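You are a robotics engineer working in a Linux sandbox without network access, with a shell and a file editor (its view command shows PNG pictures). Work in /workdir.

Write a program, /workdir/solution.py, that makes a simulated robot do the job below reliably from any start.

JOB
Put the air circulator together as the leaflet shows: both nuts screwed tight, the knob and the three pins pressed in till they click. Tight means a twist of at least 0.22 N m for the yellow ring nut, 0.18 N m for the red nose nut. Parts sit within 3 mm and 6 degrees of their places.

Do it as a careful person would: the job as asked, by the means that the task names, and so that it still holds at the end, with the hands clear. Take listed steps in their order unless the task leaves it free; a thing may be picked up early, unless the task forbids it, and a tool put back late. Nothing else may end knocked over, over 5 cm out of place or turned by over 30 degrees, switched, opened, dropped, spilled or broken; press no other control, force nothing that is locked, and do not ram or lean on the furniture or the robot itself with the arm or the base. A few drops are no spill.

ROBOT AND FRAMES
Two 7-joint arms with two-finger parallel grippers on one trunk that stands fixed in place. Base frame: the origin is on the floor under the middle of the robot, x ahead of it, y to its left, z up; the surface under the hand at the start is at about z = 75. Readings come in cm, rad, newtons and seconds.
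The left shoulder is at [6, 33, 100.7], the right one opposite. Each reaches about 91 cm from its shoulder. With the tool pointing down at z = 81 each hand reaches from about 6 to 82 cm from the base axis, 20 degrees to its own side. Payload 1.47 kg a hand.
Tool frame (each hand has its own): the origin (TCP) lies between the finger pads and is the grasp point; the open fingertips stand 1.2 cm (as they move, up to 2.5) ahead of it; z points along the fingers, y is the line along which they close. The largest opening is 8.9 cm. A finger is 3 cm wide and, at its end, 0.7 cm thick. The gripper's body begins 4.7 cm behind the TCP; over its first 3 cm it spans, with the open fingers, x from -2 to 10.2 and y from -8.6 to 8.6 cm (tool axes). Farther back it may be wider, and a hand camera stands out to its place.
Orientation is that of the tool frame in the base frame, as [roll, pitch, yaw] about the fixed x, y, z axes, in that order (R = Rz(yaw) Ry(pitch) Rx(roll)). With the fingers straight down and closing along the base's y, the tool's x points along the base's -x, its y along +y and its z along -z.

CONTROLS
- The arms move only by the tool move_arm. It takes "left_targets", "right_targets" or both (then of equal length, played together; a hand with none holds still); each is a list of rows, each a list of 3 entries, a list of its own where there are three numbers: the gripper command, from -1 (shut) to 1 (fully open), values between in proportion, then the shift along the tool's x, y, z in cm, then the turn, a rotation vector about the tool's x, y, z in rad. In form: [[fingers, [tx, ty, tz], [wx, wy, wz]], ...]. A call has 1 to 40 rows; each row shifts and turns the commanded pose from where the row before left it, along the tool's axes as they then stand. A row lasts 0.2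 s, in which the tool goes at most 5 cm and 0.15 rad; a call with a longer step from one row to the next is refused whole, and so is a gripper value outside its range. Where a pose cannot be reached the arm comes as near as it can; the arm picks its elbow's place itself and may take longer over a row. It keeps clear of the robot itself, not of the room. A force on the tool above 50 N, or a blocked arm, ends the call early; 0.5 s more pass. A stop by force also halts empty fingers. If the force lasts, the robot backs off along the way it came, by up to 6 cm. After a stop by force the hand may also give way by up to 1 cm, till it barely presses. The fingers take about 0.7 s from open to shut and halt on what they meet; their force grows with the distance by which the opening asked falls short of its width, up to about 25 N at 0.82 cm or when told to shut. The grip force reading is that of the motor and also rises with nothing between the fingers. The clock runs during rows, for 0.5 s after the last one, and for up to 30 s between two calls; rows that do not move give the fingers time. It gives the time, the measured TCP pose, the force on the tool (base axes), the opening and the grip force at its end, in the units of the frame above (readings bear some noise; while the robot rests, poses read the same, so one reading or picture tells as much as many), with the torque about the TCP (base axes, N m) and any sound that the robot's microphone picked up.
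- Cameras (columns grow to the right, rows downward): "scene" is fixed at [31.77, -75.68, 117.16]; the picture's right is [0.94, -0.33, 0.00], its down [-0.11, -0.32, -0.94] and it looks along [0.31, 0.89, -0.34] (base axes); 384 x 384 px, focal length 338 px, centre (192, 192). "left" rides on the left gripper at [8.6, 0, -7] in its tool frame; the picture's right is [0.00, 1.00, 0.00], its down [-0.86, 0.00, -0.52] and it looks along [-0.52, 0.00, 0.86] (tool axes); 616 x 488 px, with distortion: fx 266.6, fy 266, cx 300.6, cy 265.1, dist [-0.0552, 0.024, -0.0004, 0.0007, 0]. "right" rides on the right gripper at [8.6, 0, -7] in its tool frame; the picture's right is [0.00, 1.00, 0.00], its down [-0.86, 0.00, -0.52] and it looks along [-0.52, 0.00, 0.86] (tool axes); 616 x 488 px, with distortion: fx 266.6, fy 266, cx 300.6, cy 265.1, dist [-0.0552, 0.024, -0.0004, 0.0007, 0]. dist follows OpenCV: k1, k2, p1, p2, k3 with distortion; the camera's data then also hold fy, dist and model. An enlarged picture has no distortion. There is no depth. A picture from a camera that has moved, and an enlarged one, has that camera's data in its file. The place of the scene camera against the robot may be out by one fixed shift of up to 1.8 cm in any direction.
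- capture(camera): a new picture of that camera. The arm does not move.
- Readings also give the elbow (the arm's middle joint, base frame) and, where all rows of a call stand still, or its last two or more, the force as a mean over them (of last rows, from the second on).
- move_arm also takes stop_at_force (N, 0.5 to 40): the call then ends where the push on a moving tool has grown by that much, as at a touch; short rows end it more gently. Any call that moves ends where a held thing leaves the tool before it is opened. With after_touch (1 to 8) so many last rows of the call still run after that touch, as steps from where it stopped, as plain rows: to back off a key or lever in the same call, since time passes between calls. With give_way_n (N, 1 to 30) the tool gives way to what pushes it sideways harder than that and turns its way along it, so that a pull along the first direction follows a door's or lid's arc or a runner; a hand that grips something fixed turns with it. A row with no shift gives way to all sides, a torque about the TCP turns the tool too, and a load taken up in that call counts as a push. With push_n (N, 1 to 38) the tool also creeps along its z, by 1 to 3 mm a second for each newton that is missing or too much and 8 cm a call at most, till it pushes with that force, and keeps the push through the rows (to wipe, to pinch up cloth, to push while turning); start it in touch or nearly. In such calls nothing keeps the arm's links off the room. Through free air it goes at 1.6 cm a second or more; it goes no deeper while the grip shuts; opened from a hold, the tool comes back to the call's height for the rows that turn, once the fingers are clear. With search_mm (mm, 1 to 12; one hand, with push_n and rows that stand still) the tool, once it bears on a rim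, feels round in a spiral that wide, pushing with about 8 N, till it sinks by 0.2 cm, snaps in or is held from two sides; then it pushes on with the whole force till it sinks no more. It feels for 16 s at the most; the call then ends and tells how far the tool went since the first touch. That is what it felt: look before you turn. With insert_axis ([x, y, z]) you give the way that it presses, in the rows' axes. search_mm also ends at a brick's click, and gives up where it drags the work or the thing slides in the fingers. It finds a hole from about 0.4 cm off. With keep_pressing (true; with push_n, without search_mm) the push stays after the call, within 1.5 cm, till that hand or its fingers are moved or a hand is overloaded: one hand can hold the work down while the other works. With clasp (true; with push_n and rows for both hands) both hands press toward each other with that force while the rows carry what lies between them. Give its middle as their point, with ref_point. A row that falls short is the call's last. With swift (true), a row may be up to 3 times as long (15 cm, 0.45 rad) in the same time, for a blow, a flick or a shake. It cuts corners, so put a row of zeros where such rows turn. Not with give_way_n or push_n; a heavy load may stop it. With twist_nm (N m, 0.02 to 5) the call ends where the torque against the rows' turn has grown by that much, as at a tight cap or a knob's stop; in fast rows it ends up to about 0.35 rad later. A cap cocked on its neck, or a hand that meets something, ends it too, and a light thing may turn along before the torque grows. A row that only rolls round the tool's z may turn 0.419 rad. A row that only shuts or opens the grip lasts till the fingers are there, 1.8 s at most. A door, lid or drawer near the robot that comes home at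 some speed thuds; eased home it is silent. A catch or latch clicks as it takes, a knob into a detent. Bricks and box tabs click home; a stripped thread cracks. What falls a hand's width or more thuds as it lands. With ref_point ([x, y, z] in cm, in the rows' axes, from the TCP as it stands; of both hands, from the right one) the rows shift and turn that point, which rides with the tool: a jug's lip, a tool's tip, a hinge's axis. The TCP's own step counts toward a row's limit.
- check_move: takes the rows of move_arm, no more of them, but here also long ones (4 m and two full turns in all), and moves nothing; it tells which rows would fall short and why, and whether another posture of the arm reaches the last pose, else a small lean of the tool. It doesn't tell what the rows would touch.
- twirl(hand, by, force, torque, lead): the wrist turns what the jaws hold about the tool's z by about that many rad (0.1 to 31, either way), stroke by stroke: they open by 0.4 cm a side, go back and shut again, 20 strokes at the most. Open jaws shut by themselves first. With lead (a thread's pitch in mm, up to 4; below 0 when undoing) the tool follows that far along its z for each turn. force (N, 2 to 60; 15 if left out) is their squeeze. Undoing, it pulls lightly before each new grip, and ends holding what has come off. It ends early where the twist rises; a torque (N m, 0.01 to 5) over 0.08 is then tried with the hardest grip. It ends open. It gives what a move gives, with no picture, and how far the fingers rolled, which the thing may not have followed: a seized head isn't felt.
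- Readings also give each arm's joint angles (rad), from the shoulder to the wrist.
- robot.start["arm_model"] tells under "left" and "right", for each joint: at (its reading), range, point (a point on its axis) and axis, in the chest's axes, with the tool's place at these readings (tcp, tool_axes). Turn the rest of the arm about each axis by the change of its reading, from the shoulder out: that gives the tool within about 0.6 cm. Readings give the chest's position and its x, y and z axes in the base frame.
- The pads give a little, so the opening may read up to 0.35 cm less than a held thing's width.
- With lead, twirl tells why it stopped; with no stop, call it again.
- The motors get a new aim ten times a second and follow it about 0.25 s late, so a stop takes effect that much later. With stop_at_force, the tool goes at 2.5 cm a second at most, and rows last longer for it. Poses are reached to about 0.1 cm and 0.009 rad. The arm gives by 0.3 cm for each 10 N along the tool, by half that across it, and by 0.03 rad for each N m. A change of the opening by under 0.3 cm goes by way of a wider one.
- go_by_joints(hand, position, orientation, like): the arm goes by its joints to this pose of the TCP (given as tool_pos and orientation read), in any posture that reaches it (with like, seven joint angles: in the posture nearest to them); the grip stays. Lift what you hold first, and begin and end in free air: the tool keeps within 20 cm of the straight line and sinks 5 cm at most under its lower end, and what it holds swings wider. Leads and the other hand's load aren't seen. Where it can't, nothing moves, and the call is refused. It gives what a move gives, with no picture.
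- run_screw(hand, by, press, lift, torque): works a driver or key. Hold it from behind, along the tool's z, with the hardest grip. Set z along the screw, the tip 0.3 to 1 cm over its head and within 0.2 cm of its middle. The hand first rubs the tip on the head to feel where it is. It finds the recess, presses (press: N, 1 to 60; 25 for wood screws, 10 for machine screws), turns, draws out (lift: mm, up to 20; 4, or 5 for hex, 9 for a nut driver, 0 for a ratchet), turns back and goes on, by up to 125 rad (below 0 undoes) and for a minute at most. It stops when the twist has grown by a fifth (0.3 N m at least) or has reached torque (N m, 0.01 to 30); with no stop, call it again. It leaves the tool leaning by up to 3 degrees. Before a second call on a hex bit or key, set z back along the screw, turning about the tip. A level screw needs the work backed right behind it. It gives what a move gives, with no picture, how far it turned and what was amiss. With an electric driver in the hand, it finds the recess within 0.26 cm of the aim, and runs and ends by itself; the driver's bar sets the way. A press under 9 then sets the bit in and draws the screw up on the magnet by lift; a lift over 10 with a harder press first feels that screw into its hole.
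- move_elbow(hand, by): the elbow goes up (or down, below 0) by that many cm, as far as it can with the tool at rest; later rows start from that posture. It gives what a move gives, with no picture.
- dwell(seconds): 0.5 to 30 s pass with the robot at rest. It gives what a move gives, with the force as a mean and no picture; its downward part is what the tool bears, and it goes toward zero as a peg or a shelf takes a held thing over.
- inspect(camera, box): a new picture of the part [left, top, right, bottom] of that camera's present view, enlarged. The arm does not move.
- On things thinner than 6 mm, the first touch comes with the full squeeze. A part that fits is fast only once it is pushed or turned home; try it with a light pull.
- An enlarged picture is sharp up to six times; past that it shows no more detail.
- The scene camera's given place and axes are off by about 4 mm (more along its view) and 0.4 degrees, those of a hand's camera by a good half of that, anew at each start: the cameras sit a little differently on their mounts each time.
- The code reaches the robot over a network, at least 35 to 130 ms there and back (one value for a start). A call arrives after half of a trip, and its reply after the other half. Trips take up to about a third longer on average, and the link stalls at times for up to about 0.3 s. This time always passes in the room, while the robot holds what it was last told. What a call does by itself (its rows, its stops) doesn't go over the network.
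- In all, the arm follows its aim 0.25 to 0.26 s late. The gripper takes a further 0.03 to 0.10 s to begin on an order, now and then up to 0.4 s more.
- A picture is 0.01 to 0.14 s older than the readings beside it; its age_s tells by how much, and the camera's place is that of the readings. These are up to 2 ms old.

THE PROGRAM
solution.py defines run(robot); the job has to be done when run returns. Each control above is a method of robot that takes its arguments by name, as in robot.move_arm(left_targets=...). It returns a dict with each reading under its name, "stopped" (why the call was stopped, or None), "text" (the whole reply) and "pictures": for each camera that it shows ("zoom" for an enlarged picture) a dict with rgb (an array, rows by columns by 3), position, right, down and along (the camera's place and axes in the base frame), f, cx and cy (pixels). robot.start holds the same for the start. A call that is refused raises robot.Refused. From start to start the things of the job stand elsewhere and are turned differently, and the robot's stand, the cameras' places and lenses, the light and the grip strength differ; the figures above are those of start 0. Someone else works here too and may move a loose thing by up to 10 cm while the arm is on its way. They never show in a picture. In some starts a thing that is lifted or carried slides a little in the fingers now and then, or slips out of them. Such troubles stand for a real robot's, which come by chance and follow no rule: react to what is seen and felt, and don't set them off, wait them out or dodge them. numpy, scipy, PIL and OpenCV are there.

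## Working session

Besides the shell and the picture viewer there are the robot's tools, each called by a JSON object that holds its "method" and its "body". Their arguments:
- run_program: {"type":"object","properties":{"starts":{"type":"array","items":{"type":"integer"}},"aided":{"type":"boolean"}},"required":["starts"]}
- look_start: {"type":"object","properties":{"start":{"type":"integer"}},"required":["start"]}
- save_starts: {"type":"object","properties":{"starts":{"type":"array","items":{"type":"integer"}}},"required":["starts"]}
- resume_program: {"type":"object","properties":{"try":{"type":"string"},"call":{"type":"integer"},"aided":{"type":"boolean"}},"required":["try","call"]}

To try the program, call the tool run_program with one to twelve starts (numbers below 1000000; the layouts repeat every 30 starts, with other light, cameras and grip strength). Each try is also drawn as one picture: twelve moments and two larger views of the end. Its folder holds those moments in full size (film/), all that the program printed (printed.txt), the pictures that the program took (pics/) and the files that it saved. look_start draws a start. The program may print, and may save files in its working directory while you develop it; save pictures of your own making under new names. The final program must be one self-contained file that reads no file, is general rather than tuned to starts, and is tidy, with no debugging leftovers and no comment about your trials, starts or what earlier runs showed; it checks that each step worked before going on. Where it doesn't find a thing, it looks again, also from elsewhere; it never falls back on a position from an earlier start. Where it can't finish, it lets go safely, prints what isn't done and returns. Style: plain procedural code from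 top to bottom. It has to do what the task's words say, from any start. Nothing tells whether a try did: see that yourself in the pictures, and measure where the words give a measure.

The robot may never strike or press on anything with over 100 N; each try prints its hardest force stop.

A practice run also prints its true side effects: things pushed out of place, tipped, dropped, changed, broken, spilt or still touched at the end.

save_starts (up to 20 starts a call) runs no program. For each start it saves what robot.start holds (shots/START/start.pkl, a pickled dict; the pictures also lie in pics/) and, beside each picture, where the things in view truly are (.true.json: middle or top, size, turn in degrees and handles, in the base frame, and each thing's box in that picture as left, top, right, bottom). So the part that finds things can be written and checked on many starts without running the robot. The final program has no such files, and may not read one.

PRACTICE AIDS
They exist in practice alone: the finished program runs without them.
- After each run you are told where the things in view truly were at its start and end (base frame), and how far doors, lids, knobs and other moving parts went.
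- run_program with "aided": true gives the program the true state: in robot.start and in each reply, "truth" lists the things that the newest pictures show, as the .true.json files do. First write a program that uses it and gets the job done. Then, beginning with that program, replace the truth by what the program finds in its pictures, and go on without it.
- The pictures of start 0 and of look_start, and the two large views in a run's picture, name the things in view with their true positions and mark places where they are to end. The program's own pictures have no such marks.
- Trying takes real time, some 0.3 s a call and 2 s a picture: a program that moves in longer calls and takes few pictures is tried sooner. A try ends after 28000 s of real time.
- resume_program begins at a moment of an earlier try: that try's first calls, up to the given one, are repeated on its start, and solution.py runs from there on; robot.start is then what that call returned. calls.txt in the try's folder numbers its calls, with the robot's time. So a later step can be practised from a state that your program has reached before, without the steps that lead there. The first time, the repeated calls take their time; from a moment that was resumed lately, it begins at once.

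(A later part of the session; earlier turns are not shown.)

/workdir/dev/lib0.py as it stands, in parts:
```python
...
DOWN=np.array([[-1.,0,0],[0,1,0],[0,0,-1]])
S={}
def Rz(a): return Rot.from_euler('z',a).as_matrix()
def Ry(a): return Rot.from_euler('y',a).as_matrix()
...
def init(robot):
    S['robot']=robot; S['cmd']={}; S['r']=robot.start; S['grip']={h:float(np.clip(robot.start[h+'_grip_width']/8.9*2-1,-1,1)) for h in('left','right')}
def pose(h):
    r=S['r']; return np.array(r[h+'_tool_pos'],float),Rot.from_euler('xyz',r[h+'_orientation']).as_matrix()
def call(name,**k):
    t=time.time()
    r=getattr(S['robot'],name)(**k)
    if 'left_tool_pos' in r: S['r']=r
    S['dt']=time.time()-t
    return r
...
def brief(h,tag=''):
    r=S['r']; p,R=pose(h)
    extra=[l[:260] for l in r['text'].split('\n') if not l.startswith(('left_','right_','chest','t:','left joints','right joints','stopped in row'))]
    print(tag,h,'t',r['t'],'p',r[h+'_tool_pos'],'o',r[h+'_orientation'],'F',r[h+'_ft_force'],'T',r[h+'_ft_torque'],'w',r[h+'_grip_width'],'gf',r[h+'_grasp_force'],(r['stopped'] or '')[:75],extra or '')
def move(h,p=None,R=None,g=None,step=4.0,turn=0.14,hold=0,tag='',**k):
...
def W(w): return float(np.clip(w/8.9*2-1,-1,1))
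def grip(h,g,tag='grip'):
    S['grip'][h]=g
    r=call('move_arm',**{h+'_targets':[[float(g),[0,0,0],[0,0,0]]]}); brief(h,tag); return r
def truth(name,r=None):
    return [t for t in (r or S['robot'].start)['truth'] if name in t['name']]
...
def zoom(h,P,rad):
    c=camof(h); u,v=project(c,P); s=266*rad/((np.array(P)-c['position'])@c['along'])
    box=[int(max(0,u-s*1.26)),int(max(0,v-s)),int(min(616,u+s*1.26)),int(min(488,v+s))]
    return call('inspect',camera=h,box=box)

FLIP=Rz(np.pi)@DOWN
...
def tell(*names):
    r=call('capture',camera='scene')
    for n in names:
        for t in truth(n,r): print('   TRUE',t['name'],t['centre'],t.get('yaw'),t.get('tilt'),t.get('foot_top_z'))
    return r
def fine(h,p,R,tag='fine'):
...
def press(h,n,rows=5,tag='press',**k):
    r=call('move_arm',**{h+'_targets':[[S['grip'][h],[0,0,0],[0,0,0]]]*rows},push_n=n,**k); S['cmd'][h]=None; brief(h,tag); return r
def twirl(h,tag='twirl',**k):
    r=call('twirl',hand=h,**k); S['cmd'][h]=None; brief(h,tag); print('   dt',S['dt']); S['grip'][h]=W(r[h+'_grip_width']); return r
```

{"method": "resume_program", "body": {"try": "011_start0", "call": 147, "aided": true}}

```text
start 0: the program ran to its end; ended at 346 s after 18 calls; force stops 0; side effects: nose nut is still touched; picture: runs/014_start0/film.png
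truly, at the start (base frame, cm): air circulator base middle [64.6, 11.0, 83.6], turned -90.0 degrees; white rear guard middle [72.3, 34.2, 78.2], turned -88.0 degrees; blue impeller middle [50.9, 34.2, 77.4], turned -71.0 degrees; black front guard middle [72.5, -19.0, 78.6], turned -90.0 degrees; grey speed knob middle [58.2, -13.4, 76.8], turned -72.0 degrees; yellow ring nut middle [47.8, 49.5, 76.6], turned -73.0 degrees; red nose nut middle [50.1, -18.0, 76.9], turned -70.0 degrees; orange push pin middle [48.8, -4.8, 77.2], turned 164.0 degrees; orange push pin middle [59.2, -30.7, 77.2], turned -127.0 degrees; orange push pin middle [57.5, -21.7, 77.2], turned -142.0 degrees; green work board middle [64.0, 11.0, 76.0], turned -90.0 degrees
truly, at the end (base frame, cm): air circulator base middle [64.6, 11.0, 83.6], turned -90.0 degrees; white rear guard middle [68.0, 11.0, 87.2], turned -89.0 degrees; blue impeller middle [67.3, 11.1, 88.6], turned -67.0 degrees; black front guard middle [72.5, -19.0, 78.6], turned -90.0 degrees; grey speed knob middle [54.9, 11.0, 78.8], turned -71.0 degrees; yellow ring nut middle [67.0, 11.0, 85.9], turned -80.0 degrees; red nose nut middle [66.0, 11.1, 92.3], turned 155.0 degrees; orange push pin middle [48.8, -4.8, 77.2], turned 164.0 degrees; orange push pin middle [59.2, -30.7, 77.2], turned -127.0 degrees; orange push pin middle [57.5, -21.7, 77.2], turned -142.0 degrees; green work board middle [64.0, 11.0, 76.0], turned -90.0 degrees; air circulator leaflet middle [97.8, 0.3, 88.3], turned -92.0 degrees
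s left t 334.3 p [65.97, 11.13, 93.89] o [-3.138, -0.039, -0.298] F [-1.0, 0.9, 5.0] T [0.07, -0.07, 0.02] w 2.84 gf 25.2  ['stops so far: 1, the hardest at 50 N']
   TRUE red nose nut [66.0, 11.1, 92.4] -85.0 1 [91.4, 93.4]
s left t 335.9 p [65.97, 11.17, 93.89] o [-3.128, -0.038, -0.601] F [0.5, 1.8, 4.9] T [0.03, -0.04, 0.02] w 2.84 gf 25.0  ['stops so far: 1, the hardest at 50 N']
   TRUE red nose nut [66.0, 11.1, 92.4] -102.0 1 [91.4, 93.4]
s left t 337.4 p [65.92, 11.18, 93.88] o [-3.115, -0.03, -0.899] F [-0.4, 0.8, 7.2] T [0.0, -0.12, 0.01] w 2.84 gf 25.2  ['stops so far: 1, the hardest at 50 N']
   TRUE red nose nut [66.0, 11.2, 92.4] -119.0 0 [91.4, 93.3]
s left t 339.0 p [65.88, 11.1, 93.89] o [-3.107, -0.028, -1.195] F [0.1, 0.2, 5.7] T [0.01, -0.06, -0.01] w 2.84 gf 24.5  ['stops so far: 1, the hardest at 50 N']
   TRUE red nose nut [65.9, 11.1, 92.4] -136.0 1 [91.4, 93.4]
s left t 340.6 p [65.95, 11.19, 93.89] o [-3.103, -0.011, -1.501] F [0.0, 0.3, 5.2] T [-0.02, -0.06, -0.01] w 2.84 gf 24.8  ['stops so far: 1, the hardest at 50 N']
   TRUE red nose nut [66.0, 11.1, 92.4] -153.0 2 [91.3, 93.4]
s left t 342.2 p [65.94, 11.12, 93.88] o [-3.102, 0.0, -1.798] F [-1.3, 0.6, 4.8] T [0.0, -0.05, -0.03] w 2.84 gf 25.0  ['stops so far: 1, the hardest at 50 N']
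   TRUE red nose nut [66.0, 11.1, 92.3] -170.0 2 [91.3, 93.4]
s left t 343.8 p [65.92, 11.1, 93.88] o [-3.098, 0.014, -2.1] F [-0.2, 0.3, 5.0] T [-0.02, -0.04, 0.05] w 2.84 gf 25.1  ['stops so far: 1, the hardest at 50 N']
   TRUE red nose nut [66.0, 11.1, 92.3] 172.0 3 [91.3, 93.4]
s left t 345.3 p [65.92, 11.15, 93.88] o [-3.108, 0.026, -2.397] F [-0.1, 1.4, 5.0] T [0.01, -0.06, 0.02] w 2.84 gf 25.0  ['stops so far: 1, the hardest at 50 N']
   TRUE red nose nut [66.0, 11.1, 92.3] 155.0 3 [91.2, 93.4]
```

```bash
cd /workdir; cat > dev/t1.py <<'EOF'
def run(robot):
    init(robot)
    h='left'; S['grip'][h]=-1
    for i in range(4):
        r=call('move_arm',left_targets=[[-1,[0,0,0],[0,0,-0.15]]]*(1+2*i)+[[-1,[0,0,0],[0,0,0]]]*2); brief(h,'s')
        tell('nose')
        if r['stopped'] or 'stops so far' in r['text']: print(r['text'][-700:]); return
    r=twirl(h,by=-6.28,force=15,lead=1.25); print(S['r']['left_joint angles'])
    tell('nose','base')
EOF
cat dev/lib0.py dev/t1.py > solution.py; sed -n 140,150p runs/014_start0/calls.txt
```

```text
140 323.0 s move_arm
141 325.1 s move_arm
142 326.1 s move_arm
143 326.2 s capture
144 328.0 s move_arm
145 328.2 s capture
146 329.8 s move_arm
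147 332.6 s capture
148 332.8 s inspect
149 334.3 s move_arm
150 334.4 s capture
```

{"method": "resume_program", "body": {"try": "011_start0", "call": 147, "aided": true}}

```text
start 0: the program ran to its end; ended at 334 s after 2 calls; force stops 0; side effects: nose nut is still touched; picture: runs/015_start0/film.png
truly, at the start (base frame, cm): air circulator base middle [64.6, 11.0, 83.6], turned -90.0 degrees; white rear guard middle [72.3, 34.2, 78.2], turned -88.0 degrees; blue impeller middle [50.9, 34.2, 77.4], turned -71.0 degrees; black front guard middle [72.5, -19.0, 78.6], turned -90.0 degrees; grey speed knob middle [58.2, -13.4, 76.8], turned -72.0 degrees; yellow ring nut middle [47.8, 49.5, 76.6], turned -73.0 degrees; red nose nut middle [50.1, -18.0, 76.9], turned -70.0 degrees; orange push pin middle [48.8, -4.8, 77.2], turned 164.0 degrees; orange push pin middle [59.2, -30.7, 77.2], turned -127.0 degrees; orange push pin middle [57.5, -21.7, 77.2], turned -142.0 degrees; green work board middle [64.0, 11.0, 76.0], turned -90.0 degrees
truly, at the end (base frame, cm): air circulator base middle [64.6, 11.0, 83.6], turned -90.0 degrees; white rear guard middle [68.0, 11.0, 87.2], turned -89.0 degrees; blue impeller middle [67.3, 11.1, 88.6], turned -67.0 degrees; black front guard middle [72.5, -19.0, 78.6], turned -90.0 degrees; grey speed knob middle [54.9, 11.0, 78.8], turned -71.0 degrees; yellow ring nut middle [67.0, 11.0, 85.9], turned -80.0 degrees; red nose nut middle [66.0, 11.0, 92.4], turned -59.0 degrees; orange push pin middle [48.8, -4.8, 77.2], turned 164.0 degrees; orange push pin middle [59.2, -30.7, 77.2], turned -127.0 degrees; orange push pin middle [57.5, -21.7, 77.2], turned -142.0 degrees; green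 work board middle [64.0, 11.0, 76.0], turned -90.0 degrees; air circulator leaflet middle [97.8, 0.3, 88.3], turned -92.0 degrees
s left t 333.9 p [65.95, 10.99, 93.9] o [3.123, -0.037, 0.146] F [-1.2, 0.5, 6.0] T [0.0, -0.03, 0.01] w 2.84 gf 25.3  ['stops so far: 1, the hardest at 50 N']
   TRUE red nose nut [66.0, 11.0, 92.4] -59.0 2 [91.3, 93.4]

left_grip_width: 2.84
left_grasp_force: 25.3
left_joint angles: [0.22, 0.583, 0.187, 1.335, -0.112, 1.19, 0.56]
left_elbow: [25.47, 27.64, 122.47]
right_tool_pos: [41.66, -25.14, 99.79]
right_orientation: [-3.136, -0.004, -0.002]
right_ft_force: [-0.4, -0.1, 0.2]
right_mean force: [0.0, -0.32, 0.05]
right_ft_torque: [-0.01, 0.0, 0.0]
right_grip_width: 4.49
right_grasp_force: 0.1
right_joint angles: [1.969, -1.428, -0.949, 2.204, -1.058, 1.957, 1.182]
right_elbow: [20.95, -57.85, 107.94]
left joints allow a turn about the tool's z of: [3.84, -2.618]
chest position: [-0.01, 0.01, 100.7]
chest axes: [[1.0, 0.0, 0.0002], [0.0, 1.0, 0.0], [-0.0002, 0.0, 1.0]]
stops so far: 1, the hardest at 50 N
```

```bash
cd /workdir; paste runs/011_start0/calls.txt runs/015_start0/calls.txt | awk '{d=$6-$2; if (d-p>0.15||p-d>0.15) print NR, $0, d; p=d}' | head; sed -n 118,140p runs/015_start0/calls.txt | paste - <(sed -n 118,140p runs/011_start0/calls.txt); head -3 runs/015_start0/calls.txt
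```

```text
147 147 329.9 s capture	147 332.6 s capture 2.7
148 	148 333.9 s move_arm -333.9
118 292.6 s move_arm	118 292.6 s move_arm
119 293.8 s move_arm	119 293.8 s move_arm
120 293.9 s capture	120 293.9 s capture
121 294.1 s capture	121 294.1 s capture
122 296.4 s move_arm	122 296.4 s move_arm
123 298.8 s move_arm	123 298.8 s move_arm
124 300.4 s move_arm	124 300.4 s move_arm
125 301.4 s move_arm	125 301.4 s move_arm
126 302.4 s move_arm	126 302.4 s move_arm
127 303.7 s move_arm	127 303.7 s move_arm
128 304.7 s move_arm	128 304.7 s move_arm
129 307.0 s move_arm	129 307.0 s move_arm
130 307.8 s move_arm	130 307.8 s move_arm
131 309.3 s move_arm	131 309.3 s move_arm
132 310.3 s move_arm	132 310.3 s move_arm
133 311.2 s move_arm	133 311.2 s move_arm
134 314.0 s move_arm	134 314.0 s move_arm
135 314.1 s capture	135 314.1 s capture
136 316.7 s move_arm	136 316.7 s move_arm
137 318.4 s move_arm	137 318.4 s move_arm
138 319.4 s move_arm	138 319.4 s move_arm
139 320.6 s move_arm	139 320.6 s move_arm
140 323.0 s move_arm	140 323.0 s move_arm
1 3.0 s move_arm
2 6.0 s move_arm
3 9.4 s move_arm
```

```bash
cd /workdir; cat >> dev/lib0.py <<'EOF'
SH={'left':np.array([6,33,100.7]),'right':np.array([6,-33,100.7])}
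def TR(az,lean=0): return Rz(az)@Ry(-lean)@FLIP
def azim(h,p): return np.arctan2(p[1]-SH[h][1],p[0]-6)
def joints(h,p,R,tag='joints'):
    az=azim(h,p); s=-1 if h=='left' else 1
    yaw=np.arctan2(R[1,0],R[0,0])
    j7=(yaw-az+np.pi)%(2*np.pi)-np.pi
    like=[s*az,0.2,0,1.7,0,1.3,-s*j7]
    r=call('go_by_joints',hand=h,position=[float(x) for x in p],orientation=Rot.from_matrix(R).as_euler('xyz').tolist(),like=[float(x) for x in like])
    S['cmd'][h]=(np.array(p,float),R); brief(h,tag); print(np.round(like,2),r[h+'_joint angles'])
def axis_of(t,off):
    a=np.radians(t['yaw']+90); return np.array(t['centre'][:2])-off*np.array([np.cos(a),np.sin(a)]),a
def pick(h,p,R,w,up=8):
    p=np.array(p,float)
    move(h,p+[0,0,up],R,g=W(w)); fine(h,p,R); grip(h,-1); move(h,p+[0,0,up],R)
def still(g,n=1): return [[g,[0,0,0],[0,0,0]]]*n
def rollrows(g,a,dz=0,st=0.418):
    n=int(np.ceil(abs(a)/st)); return [[g,[0,0,dz/n],[0,0,a/n]]]*n
EOF
cat > dev/t1.py <<'EOF'
def rear(h,B):
    c,a=axis_of(truth('rear')[0],1.15)
    g=c-8.6*np.array([np.cos(a),np.sin(a)])
    R=TR(-np.pi/2+a)
    pick(h,[*g,81.7],R,2.5)
    move(h,[*g,99],R)
    R=TR(-np.pi/2)
    fine(h,[B[0]-8.6,B[1],99],R)
    fine(h,[B[0]-8.6,B[1],93.5],R)
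    move(h,[B[0]-8.6,B[1],89],R,step=0.4,stop_at_force=4,tag='touch')
    grip(h,W(2.5)); move(h,[B[0]-8.6,B[1],98],R)
    tell('rear')
def ring(h,B):
    c=truth('ring')[0]['centre'][:2]
    R=TR(azim(h,B))
    move(h,[*c,97],R)
    pick(h,[*c,78.45],R,6.2,17)
    fine(h,[*B,95],R); fine(h,[*B,90],R)
    move(h,[*B,86],R,step=0.3,stop_at_force=4,tag='touch')
    press(h,5); tell('ring')
def strokes(h,name,w,n,st=0.418):
    gs,go=W(w-0.4),W(w+1.0)
    sg=1
    call('move_arm',**{h+'_targets':rollrows(gs,2.2,0.04,st)+still(gs,1)},twist_nm=0.15); brief(h,'s0'); print(S['dt'],S['r'][h+'_joint angles'])
    tell(name)
    for i in range(n):
        if 'stops so far' in S['r']['text']: return
        call('move_arm',**{h+'_targets':still(go)+rollrows(go,-4.4)+still(go,1)+still(gs)}); brief(h,'back'); print(S['dt'],S['r'][h+'_joint angles'])
        r=call('move_arm',**{h+'_targets':rollrows(gs,4.4,0.0875,st)},twist_nm=0.15); brief(h,'fwd'); print(S['dt'],S['r'][h+'_joint angles'])
        tell(name)
        if r['stopped']: break
    S['cmd'][h]=None
def run(robot):
    init(robot)
    b=truth('circulator base')[0]; B,_=axis_of(b,-2.35); print(B)
    for h,y in(('left',28),('right',-28)): joints(h,[48,y,104],TR(azim(h,[48,y])))
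    key=tuple(b['centre'][:2])
    if key==(64.0,-8.2):
        h='right'; R=TR(azim(h,B))
        c,_=axis_of(truth('impeller')[0],0.45)
        move(h,[*c,95],R); pick(h,[*c,80.1],R,5.2,16.5)
        fine(h,[*B,96.5],R); move(h,[*B,90],R,step=0.3,stop_at_force=4,tag='touch'); press(h,8,search_mm=4); grip(h,W(5.2)); move(h,[*B,98],R)
        c=truth('nose')[0]['centre'][:2]
        move(h,[*c,95],R); pick(h,[*c,78.75],R,4.5,16.5)
        fine(h,[*B,95],R); move(h,[*B,92],R,step=0.3,stop_at_force=4,tag='touch'); press(h,5); tell('nose')
        twirl(h,by=6.28,force=15,lead=1.25); tell('nose')
        for i in range(4):
            r=twirl(h,by=31,force=15,lead=1.25); tell('nose')
            if r['stopped']: break
        for t in (0.25,0.35,0.45,0.6,0.9):
            r=twirl(h,by=3,force=15,lead=1.25,torque=t,tag=str(t)); tell('nose','circulator base')
    elif key==(69.6,11.0):
        h='left'; R=DOWN
        move(h,[50,11,95],Rz(np.pi/2)@DOWN); move(h,[B[0]-12,11,88],R,g=1)
        fine(h,[B[0]-12,11,78.4],R); print(S['r'][h+'_joint angles'])
        grip(h,-1); tell('circulator base')
        for i in range(2):
            move(h,[B[0]-13.5-1.5*i,11,78.4],R,step=0.4,tag='pull'); tell('circulator base')
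        for i in range(3):
            move(h,[B[0]-15,13+2*i,78.4],R,step=0.4,tag='pull'); tell('circulator base')
        grip(h,1); move(h,[B[0]-15,17,95],R)
        move(h,[50,20,100],TR(-np.pi/2))
        move(h,[48,22,100],TR(0),g=W(1.6))
        move('right',[48,-8,100],TR(np.pi/2,2.0),tag='look')
        call('capture',camera='right')
        move(h,[48,22,100],TR(-np.pi/2))
        call('capture',camera='right')
        grip(h,1)
        call('capture',camera='right')
    elif key==(64.6,6.0):
        h='left'; rear(h,B); ring(h,B)
        strokes(h,'ring',4.3,10)
        for t in (0.3,0.4,0.5,0.7,1.0):
            r=twirl(h,by=6,force=15,lead=1.25,torque=t,tag=str(t)); tell('ring','circulator base')
    else:
        h='left'; rear(h,B); ring(h,B)
        for i in range(5):
            r=twirl(h,by=31,force=15,lead=1.25); tell('ring')
            if r['stopped']: break
        twirl(h,by=3,force=15,lead=1.25,torque=0.3)
        p,R=pose(h); move(h,[*B,98],R); joints(h,[48,28,104],TR(0))
        r=tell('rear','circulator base'); B2,a2=axis_of(truth('rear',r)[0],1.15); print(B2,a2)
        h='right'; c,a=axis_of(truth('front')[0],1.15); L=np.radians(25); az=0.5
        R=TR(az,L); off=-R[:,2]*2.38+[0,0,-1.0]
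        pick(h,np.array([*c,81.4])+off,R,5.8); tell('front')
        move(h,np.array([*c,98])+off,R); R=TR(az+a2-a,L); off=-R[:,2]*2.38+[0,0,-1.0]
        fine(h,np.array([*B2,98])+off,R); tell('front'); call('capture',camera=h)
        move(h,np.array([*B2,94])+off,R,step=0.3,stop_at_force=4,tag='touch'); tell('front','rear')
        grip(h,W(5.8)); move(h,np.array([*B2,99])+off,R); tell('front'); call('capture',camera=h)
        c=sorted(truth('pin'),key=lambda t:t['centre'][0])[0]['centre'][:2]
        R=TR(az,L); off=-R[:,2]*2.5+R[:,0]*0.6+[0,0,-0.9]
        move(h,np.array([*c,97])+off,R,g=W(3.2))
        pick(h,np.array([*c,78.55])+off,R,3.2,17); tell('pin')
        E=B2+10.15*np.array([np.cos(a2-2.094),np.sin(a2-2.094)])
        fine(h,np.array([*E,94.5])+off,R); zoom(h,[*E,91],3); tell('pin')
        move(h,np.array([*E,91])+off,R,step=0.2,stop_at_force=2,tag='touch'); tell('pin')
        grip(h,W(3.2)); tell('pin'); zoom(h,[*E,91],3)
        grip(h,-1)
        ax=(R.T@[0,0,-1]).tolist()
        for f in (4,8,14,22,30):
            try: press(h,f,insert_axis=ax)
            except robot.Refused as e: print(e); press(h,f,insert_axis=ax,search_mm=1)
            tell('pin')
        grip(h,W(3.2)); tell('pin','front','rear','circulator base'); zoom(h,[*E,91],3)
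EOF
cat dev/lib0.py dev/t1.py > solution.py
```

```text
(no output)
```

{"method": "run_program", "body": {"starts": [0,1,2,16], "aided": true}}

```text
start 0: the program ran to its end; ended at 166 s after 90 calls; force stops 0; side effects: front guard is still touched; picture: runs/016_start0/film.png
truly, at the start (base frame, cm): air circulator base middle [64.6, 11.0, 83.6], turned -90.0 degrees; white rear guard middle [72.3, 34.2, 78.2], turned -88.0 degrees; blue impeller middle [50.9, 34.2, 77.4], turned -71.0 degrees; black front guard middle [72.5, -19.0, 78.6], turned -90.0 degrees; grey speed knob middle [58.2, -13.4, 76.8], turned -72.0 degrees; yellow ring nut middle [47.8, 49.5, 76.6], turned -73.0 degrees; red nose nut middle [50.1, -18.0, 76.9], turned -70.0 degrees; orange push pin middle [48.8, -4.8, 77.2], turned 164.0 degrees; orange push pin middle [59.2, -30.7, 77.2], turned -127.0 degrees; orange push pin middle [57.5, -21.7, 77.2], turned -142.0 degrees; green work board middle [64.0, 11.0, 76.0], turned -90.0 degrees
truly, at the end (base frame, cm): air circulator base middle [64.6, 11.0, 83.6], turned -90.0 degrees; white rear guard middle [68.0, 10.8, 87.8], turned -102.0 degrees; blue impeller middle [50.9, 34.2, 77.4], turned -71.0 degrees; black front guard middle [68.0, 11.0, 92.4], turned -102.0 degrees; grey speed knob middle [58.2, -13.4, 76.8], turned -72.0 degrees; yellow ring nut middle [67.0, 11.0, 86.5], turned 139.0 degrees; red nose nut middle [50.1, -18.0, 76.9], turned -70.0 degrees; orange push pin middle [60.3, 3.5, 90.6], turned 158.0 degrees; orange push pin middle [59.2, -30.7, 77.2], turned -127.0 degrees; orange push pin middle [57.5, -21.7, 77.2], turned -142.0 degrees; green work board middle [64.0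, 11.0, 76.0], turned -90.0 degrees; base tier left door middle [58.6, 58.7, 87.1], turned to 0.0 degrees (shut 0.0, open 150.0); air circulator leaflet middle [97.8, 0.3, 88.3], turned -92.0 degrees; base tier door frame middle [69.5, 58.7, 84.6], turned to 90.0 degrees (shut 0.0, open 90.0)
truly, parts that move: base tier left door turns from 0 (shut) to 150 (open) degrees: 0 at the start, 0 to 0 on the way, 0 at the end; base tier door frame turns from 0 (shut) to 90 (open) degrees: 90 at the start, 90 to 90 on the way, 90 at the end; base tier right door turns from 0 (shut) to 150 (open) degrees: 0 at the start, 0 to 0 on the way, 0 at the end; base tier left side panel turns from 0 (shut) to 90 (open) degrees: 90 at the start, 90 to 90 on the way, 90 at the end
[-0.01, 0.02, -0.02] w 3.18 gf 0.0  
   TRUE orange push pin [60.0, 3.5, 91.3] 154.0 14 [89.8, 92.8]
   TRUE orange push pin [59.2, -30.7, 77.2] -127.0 0 [75.9, 78.5]
   TRUE orange push pin [57.5, -21.7, 77.2] -142.0 0 [75.9, 78.5]
grip right t 154.6 p [59.55, 3.28, 94.37] o [-3.14, -0.433, 0.506] F [-0.4, 0.2, 1.1] T [-0.05, 0.02, -0.04] w 1.62 gf 24.8  
press right t 156.2 p [59.53, 3.28, 94.29] o [3.14, -0.44, 0.506] F [0.2, -0.7, 3.8] T [-0.05, -0.01, 0.0] w 1.62 gf 24.6  
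   TRUE orange push pin [60.0, 3.4, 91.2] 154.0 12 [89.7, 92.7]
   TRUE orange push pin [59.2, -30.7, 77.2] -127.0 0 [75.9, 78.5]
   TRUE orange push pin [57.5, -21.7, 77.2] -142.0 0 [75.9, 78.5]
press right t 158.0 p [59.58, 3.28, 94.24] o [3.14, -0.443, 0.506] F [-1.2, -2.0, 7.8] T [-0.09, 0.02, -0.01] w 1.62 gf 24.6  
   TRUE orange push pin [60.1, 3.5, 91.2] 155.0 10 [89.7, 92.7]
   TRUE orange push pin [59.2, -30.7, 77.2] -127.0 0 [75.9, 78.5]
   TRUE orange push pin [57.5, -21.7, 77.2] -142.0 0 [75.9, 78.5]
press right t 159.7 p [59.75, 3.26, 93.67] o [3.14, -0.452, 0.503] F [2.1, -1.7, 9.3] T [-0.03, -0.08, 0.0] w 1.63 gf 25.2  ['heard: snap']
   TRUE orange push pin [60.2, 3.5, 90.6] 156.0 6 [89.2, 92.1]
   TRUE orange push pin [59.2, -30.7, 77.2] -127.0 0 [75.9, 78.5]
   TRUE orange push pin [57.5, -21.7, 77.2] -142.0 0 [75.9, 78.5]
press right t 161.5 p [59.9, 3.29, 93.49] o [3.141, -0.464, 0.501] F [-2.5, -5.4, 20.2] T [-0.01, -0.04, -0.01] w 1.63 gf 25.4  
   TRUE orange push pin [60.3, 3.5, 90.5] 157.0 0 [89.2, 91.9]
   TRUE orange push pin [59.2, -30.7, 77.2] -127.0 0 [75.9, 78.5]
   TRUE orange push pin [57.5, -21.7, 77.2] -142.0 0 [75.9, 78.5]
press right t 163.3 p [59.89, 3.3, 93.39] o [-3.138, -0.478, 0.501] F [-6.1, -7.2, 30.4] T [0.11, -0.05, 0.02] w 1.63 gf 25.4  
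   TRUE orange push pin [60.3, 3.5, 90.5] 158.0 0 [89.2, 91.8]
   TRUE orange push pin [59.2, -30.7, 77.2] -127.0 0 [75.9, 78.5]
   TRUE orange push pin [57.5, -21.7, 77.2] -142.0 0 [75.9, 78.5]
grip right t 165.3 p [59.88, 3.3, 93.43] o [-3.137, -0.48, 0.501] F [0.2, -0.6, -0.2] T [0.0, 0.0, 0.0] w 3.16 gf 0.1  
   TRUE orange push pin [60.3, 3.5, 90.6] 158.0 0 [89.2, 91.9]
   TRUE orange push pin [59.2, -30.7, 77.2] -127.0 0 [75.9, 78.5]
   TRUE orange push pin [57.5, -21.7, 77.2] -142.0 0 [75.9, 78.5]
   TRUE black front guard [68.0, 11.0, 92.4] -102.0 0 [89.7, 95.2]
   TRUE white rear guard [68.0, 10.8, 87.8] -102.0 0 [85.5, 90.1]
   TRUE air circulator base [64.6, 11.0, 83.6] -90.0 0 [75.9, 91.4]

start 1: the program ran to its end; ended at 240 s after 66 calls; force stops 0; side effects: none; picture: runs/016_start1/film.png
truly, at the start (base frame, cm): air circulator base middle [64.6, 6.0, 83.6], turned -90.0 degrees; white rear guard middle [72.5, 36.0, 78.2], turned -90.0 degrees; blue impeller middle [55.8, 25.0, 77.4], turned -90.0 degrees; black front guard middle [69.2, -23.2, 78.6], turned -86.0 degrees; grey speed knob middle [49.6, -35.7, 76.8], turned 95.0 degrees; yellow ring nut middle [45.4, 39.2, 76.6], turned -124.0 degrees; red nose nut middle [61.6, -39.3, 76.4], turned 169.0 degrees; orange push pin middle [63.0, -7.9, 77.2], turned -137.0 degrees; orange push pin middle [50.0, -5.0, 77.2], turned 79.0 degrees; orange push pin middle [49.0, -9.3, 77.2], turned -54.0 degrees; green work board middle [64.0, 6.0, 76.0], turned -90.0 degrees
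truly, at the end (base frame, cm): air circulator base middle [63.4, 6.2, 83.6], turned -92.0 degrees; white rear guard middle [66.8, 6.0, 87.2], turned -92.0 degrees; blue impeller middle [55.8, 25.0, 77.4], turned -90.0 degrees; black front guard middle [69.2, -23.2, 78.6], turned -86.0 degrees; grey speed knob middle [49.6, -35.7, 76.8], turned 95.0 degrees; yellow ring nut middle [65.8, 6.1, 85.9], turned -157.0 degrees; red nose nut middle [61.6, -39.4, 76.4], turned 169.0 degrees; orange push pin middle [63.0, -7.9, 77.2], turned -137.0 degrees; orange push pin middle [50.0, -5.0, 77.2], turned 79.0 degrees; orange push pin middle [49.0, -9.3, 77.2], turned -54.0 degrees; green work board middle [64.0, 6.0, 76.0], turned -90.0 degrees; air circulator leaflet middle [99.4, 5.5, 88.3], turned -101.0 degrees
truly, parts that move: base tier left door turns from 0 (shut) to 150 (open) degrees: 0 at the start, 0 to 0 on the way, 0 at the end; base tier door frame turns from 0 (shut) to 90 (open) degrees: 90 at the start, 90 to 90 on the way, 90 at the end; base tier right door turns from 0 (shut) to 150 (open) degrees: 0 at the start, 0 to 0 on the way, 0 at the end; base tier left side panel turns from 0 (shut) to 90 (open) degrees: 90 at the start, 90 to 90 on the way, 90 at the end
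ellow ring nut [66.8, 6.0, 86.1] 72.0 0 [85.4, 86.8]
back left t 101.5 p [66.4, 5.61, 87.79] o [-3.127, -0.005, 1.784] F [-14.5, -0.1, 9.0] T [0.02, 0.29, 0.12] w 4.56 gf 16.5  
16.56223964691162 [0.595, 0.803, -0.284, 1.154, 0.22, 1.229, 2.101]
fwd left t 102.8 p [66.53, 6.33, 87.64] o [-3.124, 0.009, 0.897] F [0.1, 0.3, 1.6] T [-0.18, -0.16, 0.06] w 4.23 gf 9.2 stopped in row 4 (left hand): the held thing left the tool; the commanded p 
6.467573404312134 [0.492, 0.782, -0.127, 1.168, 0.099, 1.216, 1.262]
   TRUE yellow ring nut [66.3, 6.2, 86.1] 119.0 0 [85.4, 86.8]
0.3 left t 143.7 p [66.25, 6.25, 87.84] o [-3.133, 0.024, 0.682] F [0.7, -0.8, -0.2] T [-0.01, 0.03, -0.01] w 6.36 gf 0.1  ['fingers rolled: 6.004', 'strokes: 5']
   dt 138.10483813285828
   TRUE yellow ring nut [66.2, 6.2, 86.0] 107.0 0 [85.3, 86.7]
   TRUE air circulator base [63.8, 5.9, 83.6] -84.0 0 [75.9, 91.4]
0.4 left t 168.0 p [66.21, 6.25, 87.76] o [3.123, -0.017, -1.906] F [0.6, 0.6, -0.5] T [-0.02, 0.01, 0.01] w 6.36 gf 0.1 the twist at the wrist rose to the torque asked for ['fingers rolled: 3.334', 'strokes: 3', 'stopped: the twist at the wrist rose to the torque asked for']
   dt 49.992791414260864
   TRUE yellow ring nut [66.2, 6.2, 85.9] -132.0 0 [85.2, 86.6]
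   TRUE air circulator base [63.8, 6.0, 83.6] -84.0 0 [75.9, 91.4]
0.5 left t 180.2 p [66.18, 6.3, 87.73] o [3.131, -0.017, -1.965] F [-0.1, 0.0, 0.1] T [0.01, -0.01, 0.04] w 6.36 gf 0.0 the twist at the wrist rose to the torque asked for ['fingers rolled: 0.017', 'strokes: 2', 'stopped: the twist at the wrist rose to the torque asked for']
   dt 33.890460729599
   TRUE yellow ring nut [66.1, 6.3, 85.9] -136.0 0 [85.2, 86.6]
   TRUE air circulator base [63.7, 6.0, 83.6] -84.0 0 [75.9, 91.4]
0.7 left t 192.2 p [66.19, 6.38, 87.78] o [3.136, -0.016, -2.078] F [0.6, 0.0, -0.3] T [0.0, -0.03, 0.04] w 6.36 gf 0.1 the twist at the wrist rose to the torque asked for ['fingers rolled: 0.017', 'strokes: 2', 'stopped: the twist at the wrist rose to the torque asked for']
   dt 27.61426544189453
   TRUE yellow ring nut [66.1, 6.3, 85.9] -143.0 0 [85.2, 86.6]
   TRUE air circulator base [63.7, 6.0, 83.6] -84.0 0 [75.9, 91.4]
1.0 left t 239.6 p [66.03, 6.27, 88.09] o [-3.133, 0.014, 0.859] F [1.0, 0.4, -0.1] T [0.0, 0.0, 0.01] w 6.32 gf 0.1  ['fingers rolled: 6.004', 'strokes: 3']
   dt 100.18417572975159
   TRUE yellow ring nut [65.8, 6.1, 85.9] -157.0 0 [85.2, 86.6]
   TRUE air circulator base [63.4, 6.2, 83.6] -92.0 0 [75.9, 91.4]

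start 2: the program ran to its end; ended at 45 s after 29 calls; force stops 0; side effects: none; picture: runs/016_start2/film.png
truly, at the start (base frame, cm): air circulator base middle [69.6, 11.0, 83.6], turned -90.0 degrees; white rear guard middle [77.5, 41.0, 78.2], turned -90.0 degrees; blue impeller middle [60.8, 30.0, 77.4], turned -90.0 degrees; black front guard middle [76.6, -22.3, 78.6], turned 85.0 degrees; grey speed knob middle [52.3, -4.2, 76.8], turned -34.0 degrees; yellow ring nut middle [59.9, 43.2, 76.6], turned 6.0 degrees; red nose nut middle [62.6, -4.5, 76.9], turned 103.0 degrees; orange push pin middle [51.8, 1.3, 77.2], turned 11.0 degrees; orange push pin middle [51.4, 11.1, 77.2], turned -116.0 degrees; orange push pin middle [60.1, -30.9, 77.2], turned 37.0 degrees; green work board middle [69.0, 11.0, 76.0], turned -90.0 degrees
truly, at the end (base frame, cm): air circulator base middle [66.6, 15.4, 83.6], turned -97.0 degrees; white rear guard middle [77.5, 41.0, 78.2], turned -90.0 degrees; blue impeller middle [60.8, 30.0, 77.4], turned -91.0 degrees; black front guard middle [76.6, -22.3, 78.6], turned 85.0 degrees; grey speed knob middle [52.3, -4.2, 76.8], turned -34.0 degrees; yellow ring nut middle [59.9, 43.2, 76.6], turned 6.0 degrees; red nose nut middle [62.6, -4.5, 76.9], turned 103.0 degrees; orange push pin middle [51.8, 1.3, 77.2], turned 11.0 degrees; orange push pin middle [51.4, 11.1, 77.2], turned -116.0 degrees; orange push pin middle [60.1, -30.9, 77.2], turned 37.0 degrees; green work board middle [69.0, 11.0, 76.0], turned -90.0 degrees; base tier left door middle [64.2, 58.0, 87.1], turned to 0.0 degrees (shut 0.0, open 150.0)
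truly, parts that move: base tier left door turns from 0 (shut) to 150 (open) degrees: 0 at the start, 0 to 0 on the way, 0 at the end; base tier door frame turns from 0 (shut) to 90 (open) degrees: 90 at the start, 90 to 90 on the way, 90 at the end
[71.95 11.  ]
joints left t 3.5 p [48.02, 27.98, 103.98] o [-3.14, -0.002, -0.119] F [0.3, 0.0, -0.1] T [0.0, 0.0, 0.0] w 8.88 gf 0.0  
[0.12 0.2  0.   1.7  0.   1.3  0.  ] [0.124, -0.19, -0.003, 2.035, -0.002, 1.295, 0.002]
joints right t 7.2 p [48.01, -28.02, 104.01] o [3.142, 0.0, 0.119] F [0.7, -0.2, 0.3] T [0.03, 0.02, 0.02] w 8.86 gf 0.0  
[ 0.12  0.2   0.    1.7   0.    1.3  -0.  ] [0.134, -0.19, -0.014, 2.033, -0.002, 1.299, 0.002]
fine left t 16.9 p [59.87, 11.03, 78.36] o [3.14, 0.0, -3.14] F [-0.5, -0.3, -0.1] T [-0.02, 0.01, -0.05] w 8.88 gf 0.1  
[0.164, 0.62, 0.257, 1.754, -0.209, 0.796, -2.616]
grip left t 18.2 p [59.88, 11.01, 78.37] o [-3.138, 0.002, -3.142] F [-0.4, -1.0, -0.2] T [-0.95, -0.03, -0.61] w 6.41 gf 28.0  
   TRUE air circulator base [69.6, 11.0, 83.6] -90.0 0 [75.9, 91.4]
pull left t 19.8 p [58.99, 11.22, 78.36] o [-3.137, 0.021, 3.138] F [8.2, -0.6, 0.1] T [-0.28, -0.89, -0.24] w 6.41 gf 28.0  
   TRUE air circulator base [68.8, 11.2, 83.7] -90.0 0 [75.9, 91.4]
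pull left t 21.4 p [57.4, 11.28, 78.39] o [-3.138, 0.015, -3.14] F [7.1, -0.8, -0.4] T [-0.01, -0.36, -0.27] w 6.41 gf 27.8  
   TRUE air circulator base [67.2, 11.3, 83.7] -90.0 0 [75.9, 91.4]
pull left t 23.1 p [56.85, 12.55, 78.39] o [-3.133, 0.007, 3.1] F [3.8, -9.2, -0.1] T [0.65, 0.01, -1.53] w 6.41 gf 27.9  
   TRUE air circulator base [66.6, 12.1, 83.7] -93.0 0 [75.9, 91.4]
pull left t 24.9 p [56.68, 14.42, 78.37] o [-3.133, -0.002, 3.091] F [-3.0, -6.7, -0.3] T [-0.1, -0.12, -1.22] w 6.55 gf 27.9  
   TRUE air circulator base [66.6, 13.5, 83.7] -95.0 0 [75.9, 91.4]
pull left t 26.7 p [56.71, 16.41, 78.36] o [-3.136, 0.0, 3.088] F [-0.2, -5.2, -2.7] T [0.33, 0.06, -0.44] w 6.61 gf 25.6  
   TRUE air circulator base [66.6, 15.3, 83.7] -97.0 0 [75.9, 91.4]
grip left t 28.7 p [56.71, 16.55, 78.36] o [-3.133, 0.002, 3.087] F [-0.1, 0.5, -0.1] T [-0.01, -0.02, -0.01] w 8.85 gf 0.3  ["left hand out of reach, approached as far as the arm can: row 1 (row 1: the arm can't take that pose from this posture; short by 0.0 cm and 0.052 rad)"]
look right t 40.6 p [48.15, -8.05, 99.95] o [0.003, -1.14, -1.578] F [0.5, 0.0, 0.0] T [-0.01, 0.01, 0.0] w 8.86 gf 0.1  
grip left t 45.3 p [48.24, 22.73, 100.01] o [-3.14, -0.012, -1.627] F [-0.7, 0.0, -0.4] T [-0.04, -0.02, -0.04] w 8.84 gf 0.2

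start 16: the program ran to its end; ended at 288 s after 42 calls; force stops 0; side effects: none; picture: runs/016_start16/film.png
truly, at the start (base frame, cm): air circulator base middle [64.0, -8.2, 83.6], turned -90.0 degrees; white rear guard middle [71.7, 21.8, 78.2], turned -90.0 degrees; blue impeller middle [55.1, 10.7, 77.4], turned -90.0 degrees; black front guard middle [69.7, -47.1, 78.6], turned 180.0 degrees; grey speed knob middle [44.4, -48.1, 76.8], turned 61.0 degrees; yellow ring nut middle [56.8, 24.3, 76.6], turned -75.0 degrees; red nose nut middle [50.1, -47.6, 76.9], turned 69.0 degrees; orange push pin middle [45.4, -37.5, 77.2], turned 89.0 degrees; orange push pin middle [46.9, -25.2, 77.2], turned 92.0 degrees; orange push pin middle [61.6, -23.6, 77.2], turned -57.0 degrees; green work board middle [63.4, -8.2, 76.0], turned -90.0 degrees
truly, at the end (base frame, cm): air circulator base middle [64.0, -8.2, 83.6], turned -90.0 degrees; white rear guard middle [71.7, 21.8, 78.2], turned -90.0 degrees; blue impeller middle [66.7, -8.2, 88.6], turned -90.0 degrees; black front guard middle [69.7, -47.1, 78.6], turned 180.0 degrees; grey speed knob middle [44.4, -48.1, 76.8], turned 61.0 degrees; yellow ring nut middle [56.8, 24.3, 76.6], turned -75.0 degrees; red nose nut middle [66.4, -8.2, 91.1], turned 51.0 degrees; orange push pin middle [45.4, -37.5, 77.2], turned 89.0 degrees; orange push pin middle [46.9, -25.2, 77.2], turned 92.0 degrees; orange push pin middle [61.6, -23.6, 77.2], turned -57.0 degrees; green work board middle [63.4, -8.2, 76.0], turned -90.0 degrees; base tier left door middle [60.5, 38.9, 87.1], turned to 0.0 degrees (shut 0.0, open 150.0); base tier front snap bead middle [71.4, 39.3, 96.7], slid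 to 0.0 (shut 0.0, open 0.4); base tier door frame middle [71.4, 39.1, 84.6], turned to 90.0 degrees (shut 0.0, open 90.0); air circulator leaflet middle [98.7, -13.6, 88.3], turned -101.0 degrees; base tier left side panel middle [47.7, 58.9, 87.2], turned to 90.0 degrees (shut 0.0, open 90.0)
truly, parts that move: base tier left door turns from 0 (shut) to 150 (open) degrees: 0 at the start, 0 to 0 on the way, 0 at the end; base tier front snap bead slides from 0 (shut) to 4 (open) mm: 0 at the start, 0 to 0 on the way, 0 at the end; base tier door frame turns from 0 (shut) to 90 (open) degrees: 90 at the start, 90 to 90 on the way, 90 at the end; base tier left side panel turns from 0 (shut) to 90 (open) degrees: 90 at the start, 90 to 90 on the way, 90 at the end; base tier right door turns from 0 (shut) to 150 (open) degrees: 0 at the start, 0 to 0 on the way, 0 at the end

   dt 37.86548662185669
   TRUE red nose nut [66.4, -8.2, 91.7] 71.0 0 [90.7, 92.7]
twirl right t 136.3 p [66.45, -8.21, 93.11] o [3.133, 0.004, -2.581] F [0.3, -1.3, -0.4] T [0.02, -0.03, 0.0] w 4.41 gf 0.0  ['fingers rolled: 18.675', 'strokes: 7']
   dt 129.89629364013672
   TRUE red nose nut [66.4, -8.2, 91.3] 84.0 0 [90.3, 92.3]
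twirl right t 209.7 p [66.38, -8.27, 92.87] o [-3.14, 0.002, 1.892] F [0.1, -0.4, 0.5] T [-0.01, 0.01, 0.0] w 4.29 gf 0.1 it turns too hard, or the strokes slip, at about 0.34 N m ['fingers rolled: 13.299', 'strokes: 8', 'stopped: it turns too hard, or the strokes slip, at about 0.34 N m']
   dt 161.22844219207764
   TRUE red nose nut [66.4, -8.2, 91.1] 59.0 0 [90.1, 92.0]
0.25 right t 222.5 p [66.37, -8.25, 92.88] o [-3.14, 0.0, 1.417] F [-0.2, 0.4, -0.3] T [0.0, 0.01, 0.04] w 4.37 gf 0.0 the twist at the wrist rose to the torque asked for ['fingers rolled: 0.367', 'strokes: 2', 'stopped: the twist at the wrist rose to the torque asked for']
   dt 35.922911405563354
   TRUE red nose nut [66.4, -8.2, 91.1] 58.0 0 [90.1, 92.0]
   TRUE air circulator base [64.0, -8.2, 83.6] -90.0 0 [75.9, 91.4]
0.35 right t 234.1 p [66.39, -8.2, 92.91] o [3.142, 0.0, 1.3] F [0.9, 0.3, -0.1] T [0.0, 0.01, 0.01] w 4.17 gf 0.1 the twist at the wrist rose to the torque asked for ['fingers rolled: 0.035', 'strokes: 2', 'stopped: the twist at the wrist rose to the torque asked for']
   dt 22.950005054473877
   TRUE red nose nut [66.4, -8.2, 91.1] 53.0 0 [90.1, 92.0]
   TRUE air circulator base [64.0, -8.2, 83.6] -90.0 0 [75.9, 91.4]
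0.45 right t 243.2 p [66.38, -8.23, 92.88] o [-3.141, 0.0, -1.693] F [0.0, 0.0, 0.1] T [-0.05, 0.0, 0.01] w 4.14 gf 0.1  ['fingers rolled: 3.002', 'strokes: 2']
   dt 19.60194444656372
   TRUE red nose nut [66.4, -8.2, 91.1] 52.0 0 [90.1, 92.0]
   TRUE air circulator base [64.0, -8.2, 83.6] -90.0 0 [75.9, 91.4]
0.6 right t 266.8 p [66.38, -8.21, 92.91] o [-3.14, 0.002, -1.553] F [0.7, -0.2, 0.1] T [-0.01, 0.02, 0.02] w 4.24 gf 0.1  ['fingers rolled: 3.002', 'strokes: 3']
   dt 60.534175157547
   TRUE red nose nut [66.4, -8.2, 91.1] 51.0 0 [90.1, 92.0]
   TRUE air circulator base [64.0, -8.2, 83.6] -90.0 0 [75.9, 91.4]
0.9 right t 288.3 p [66.38, -8.29, 92.93] o [-3.14, 0.01, -1.412] F [0.0, 0.5, 0.5] T [0.0, 0.0, 0.02] w 4.24 gf 0.0  ['fingers rolled: 3.002', 'strokes: 3']
   dt 51.05881142616272
   TRUE red nose nut [66.4, -8.2, 91.1] 51.0 0 [90.1, 92.0]
   TRUE air circulator base [64.0, -8.2, 83.6] -90.0 0 [75.9, 91.4]
```

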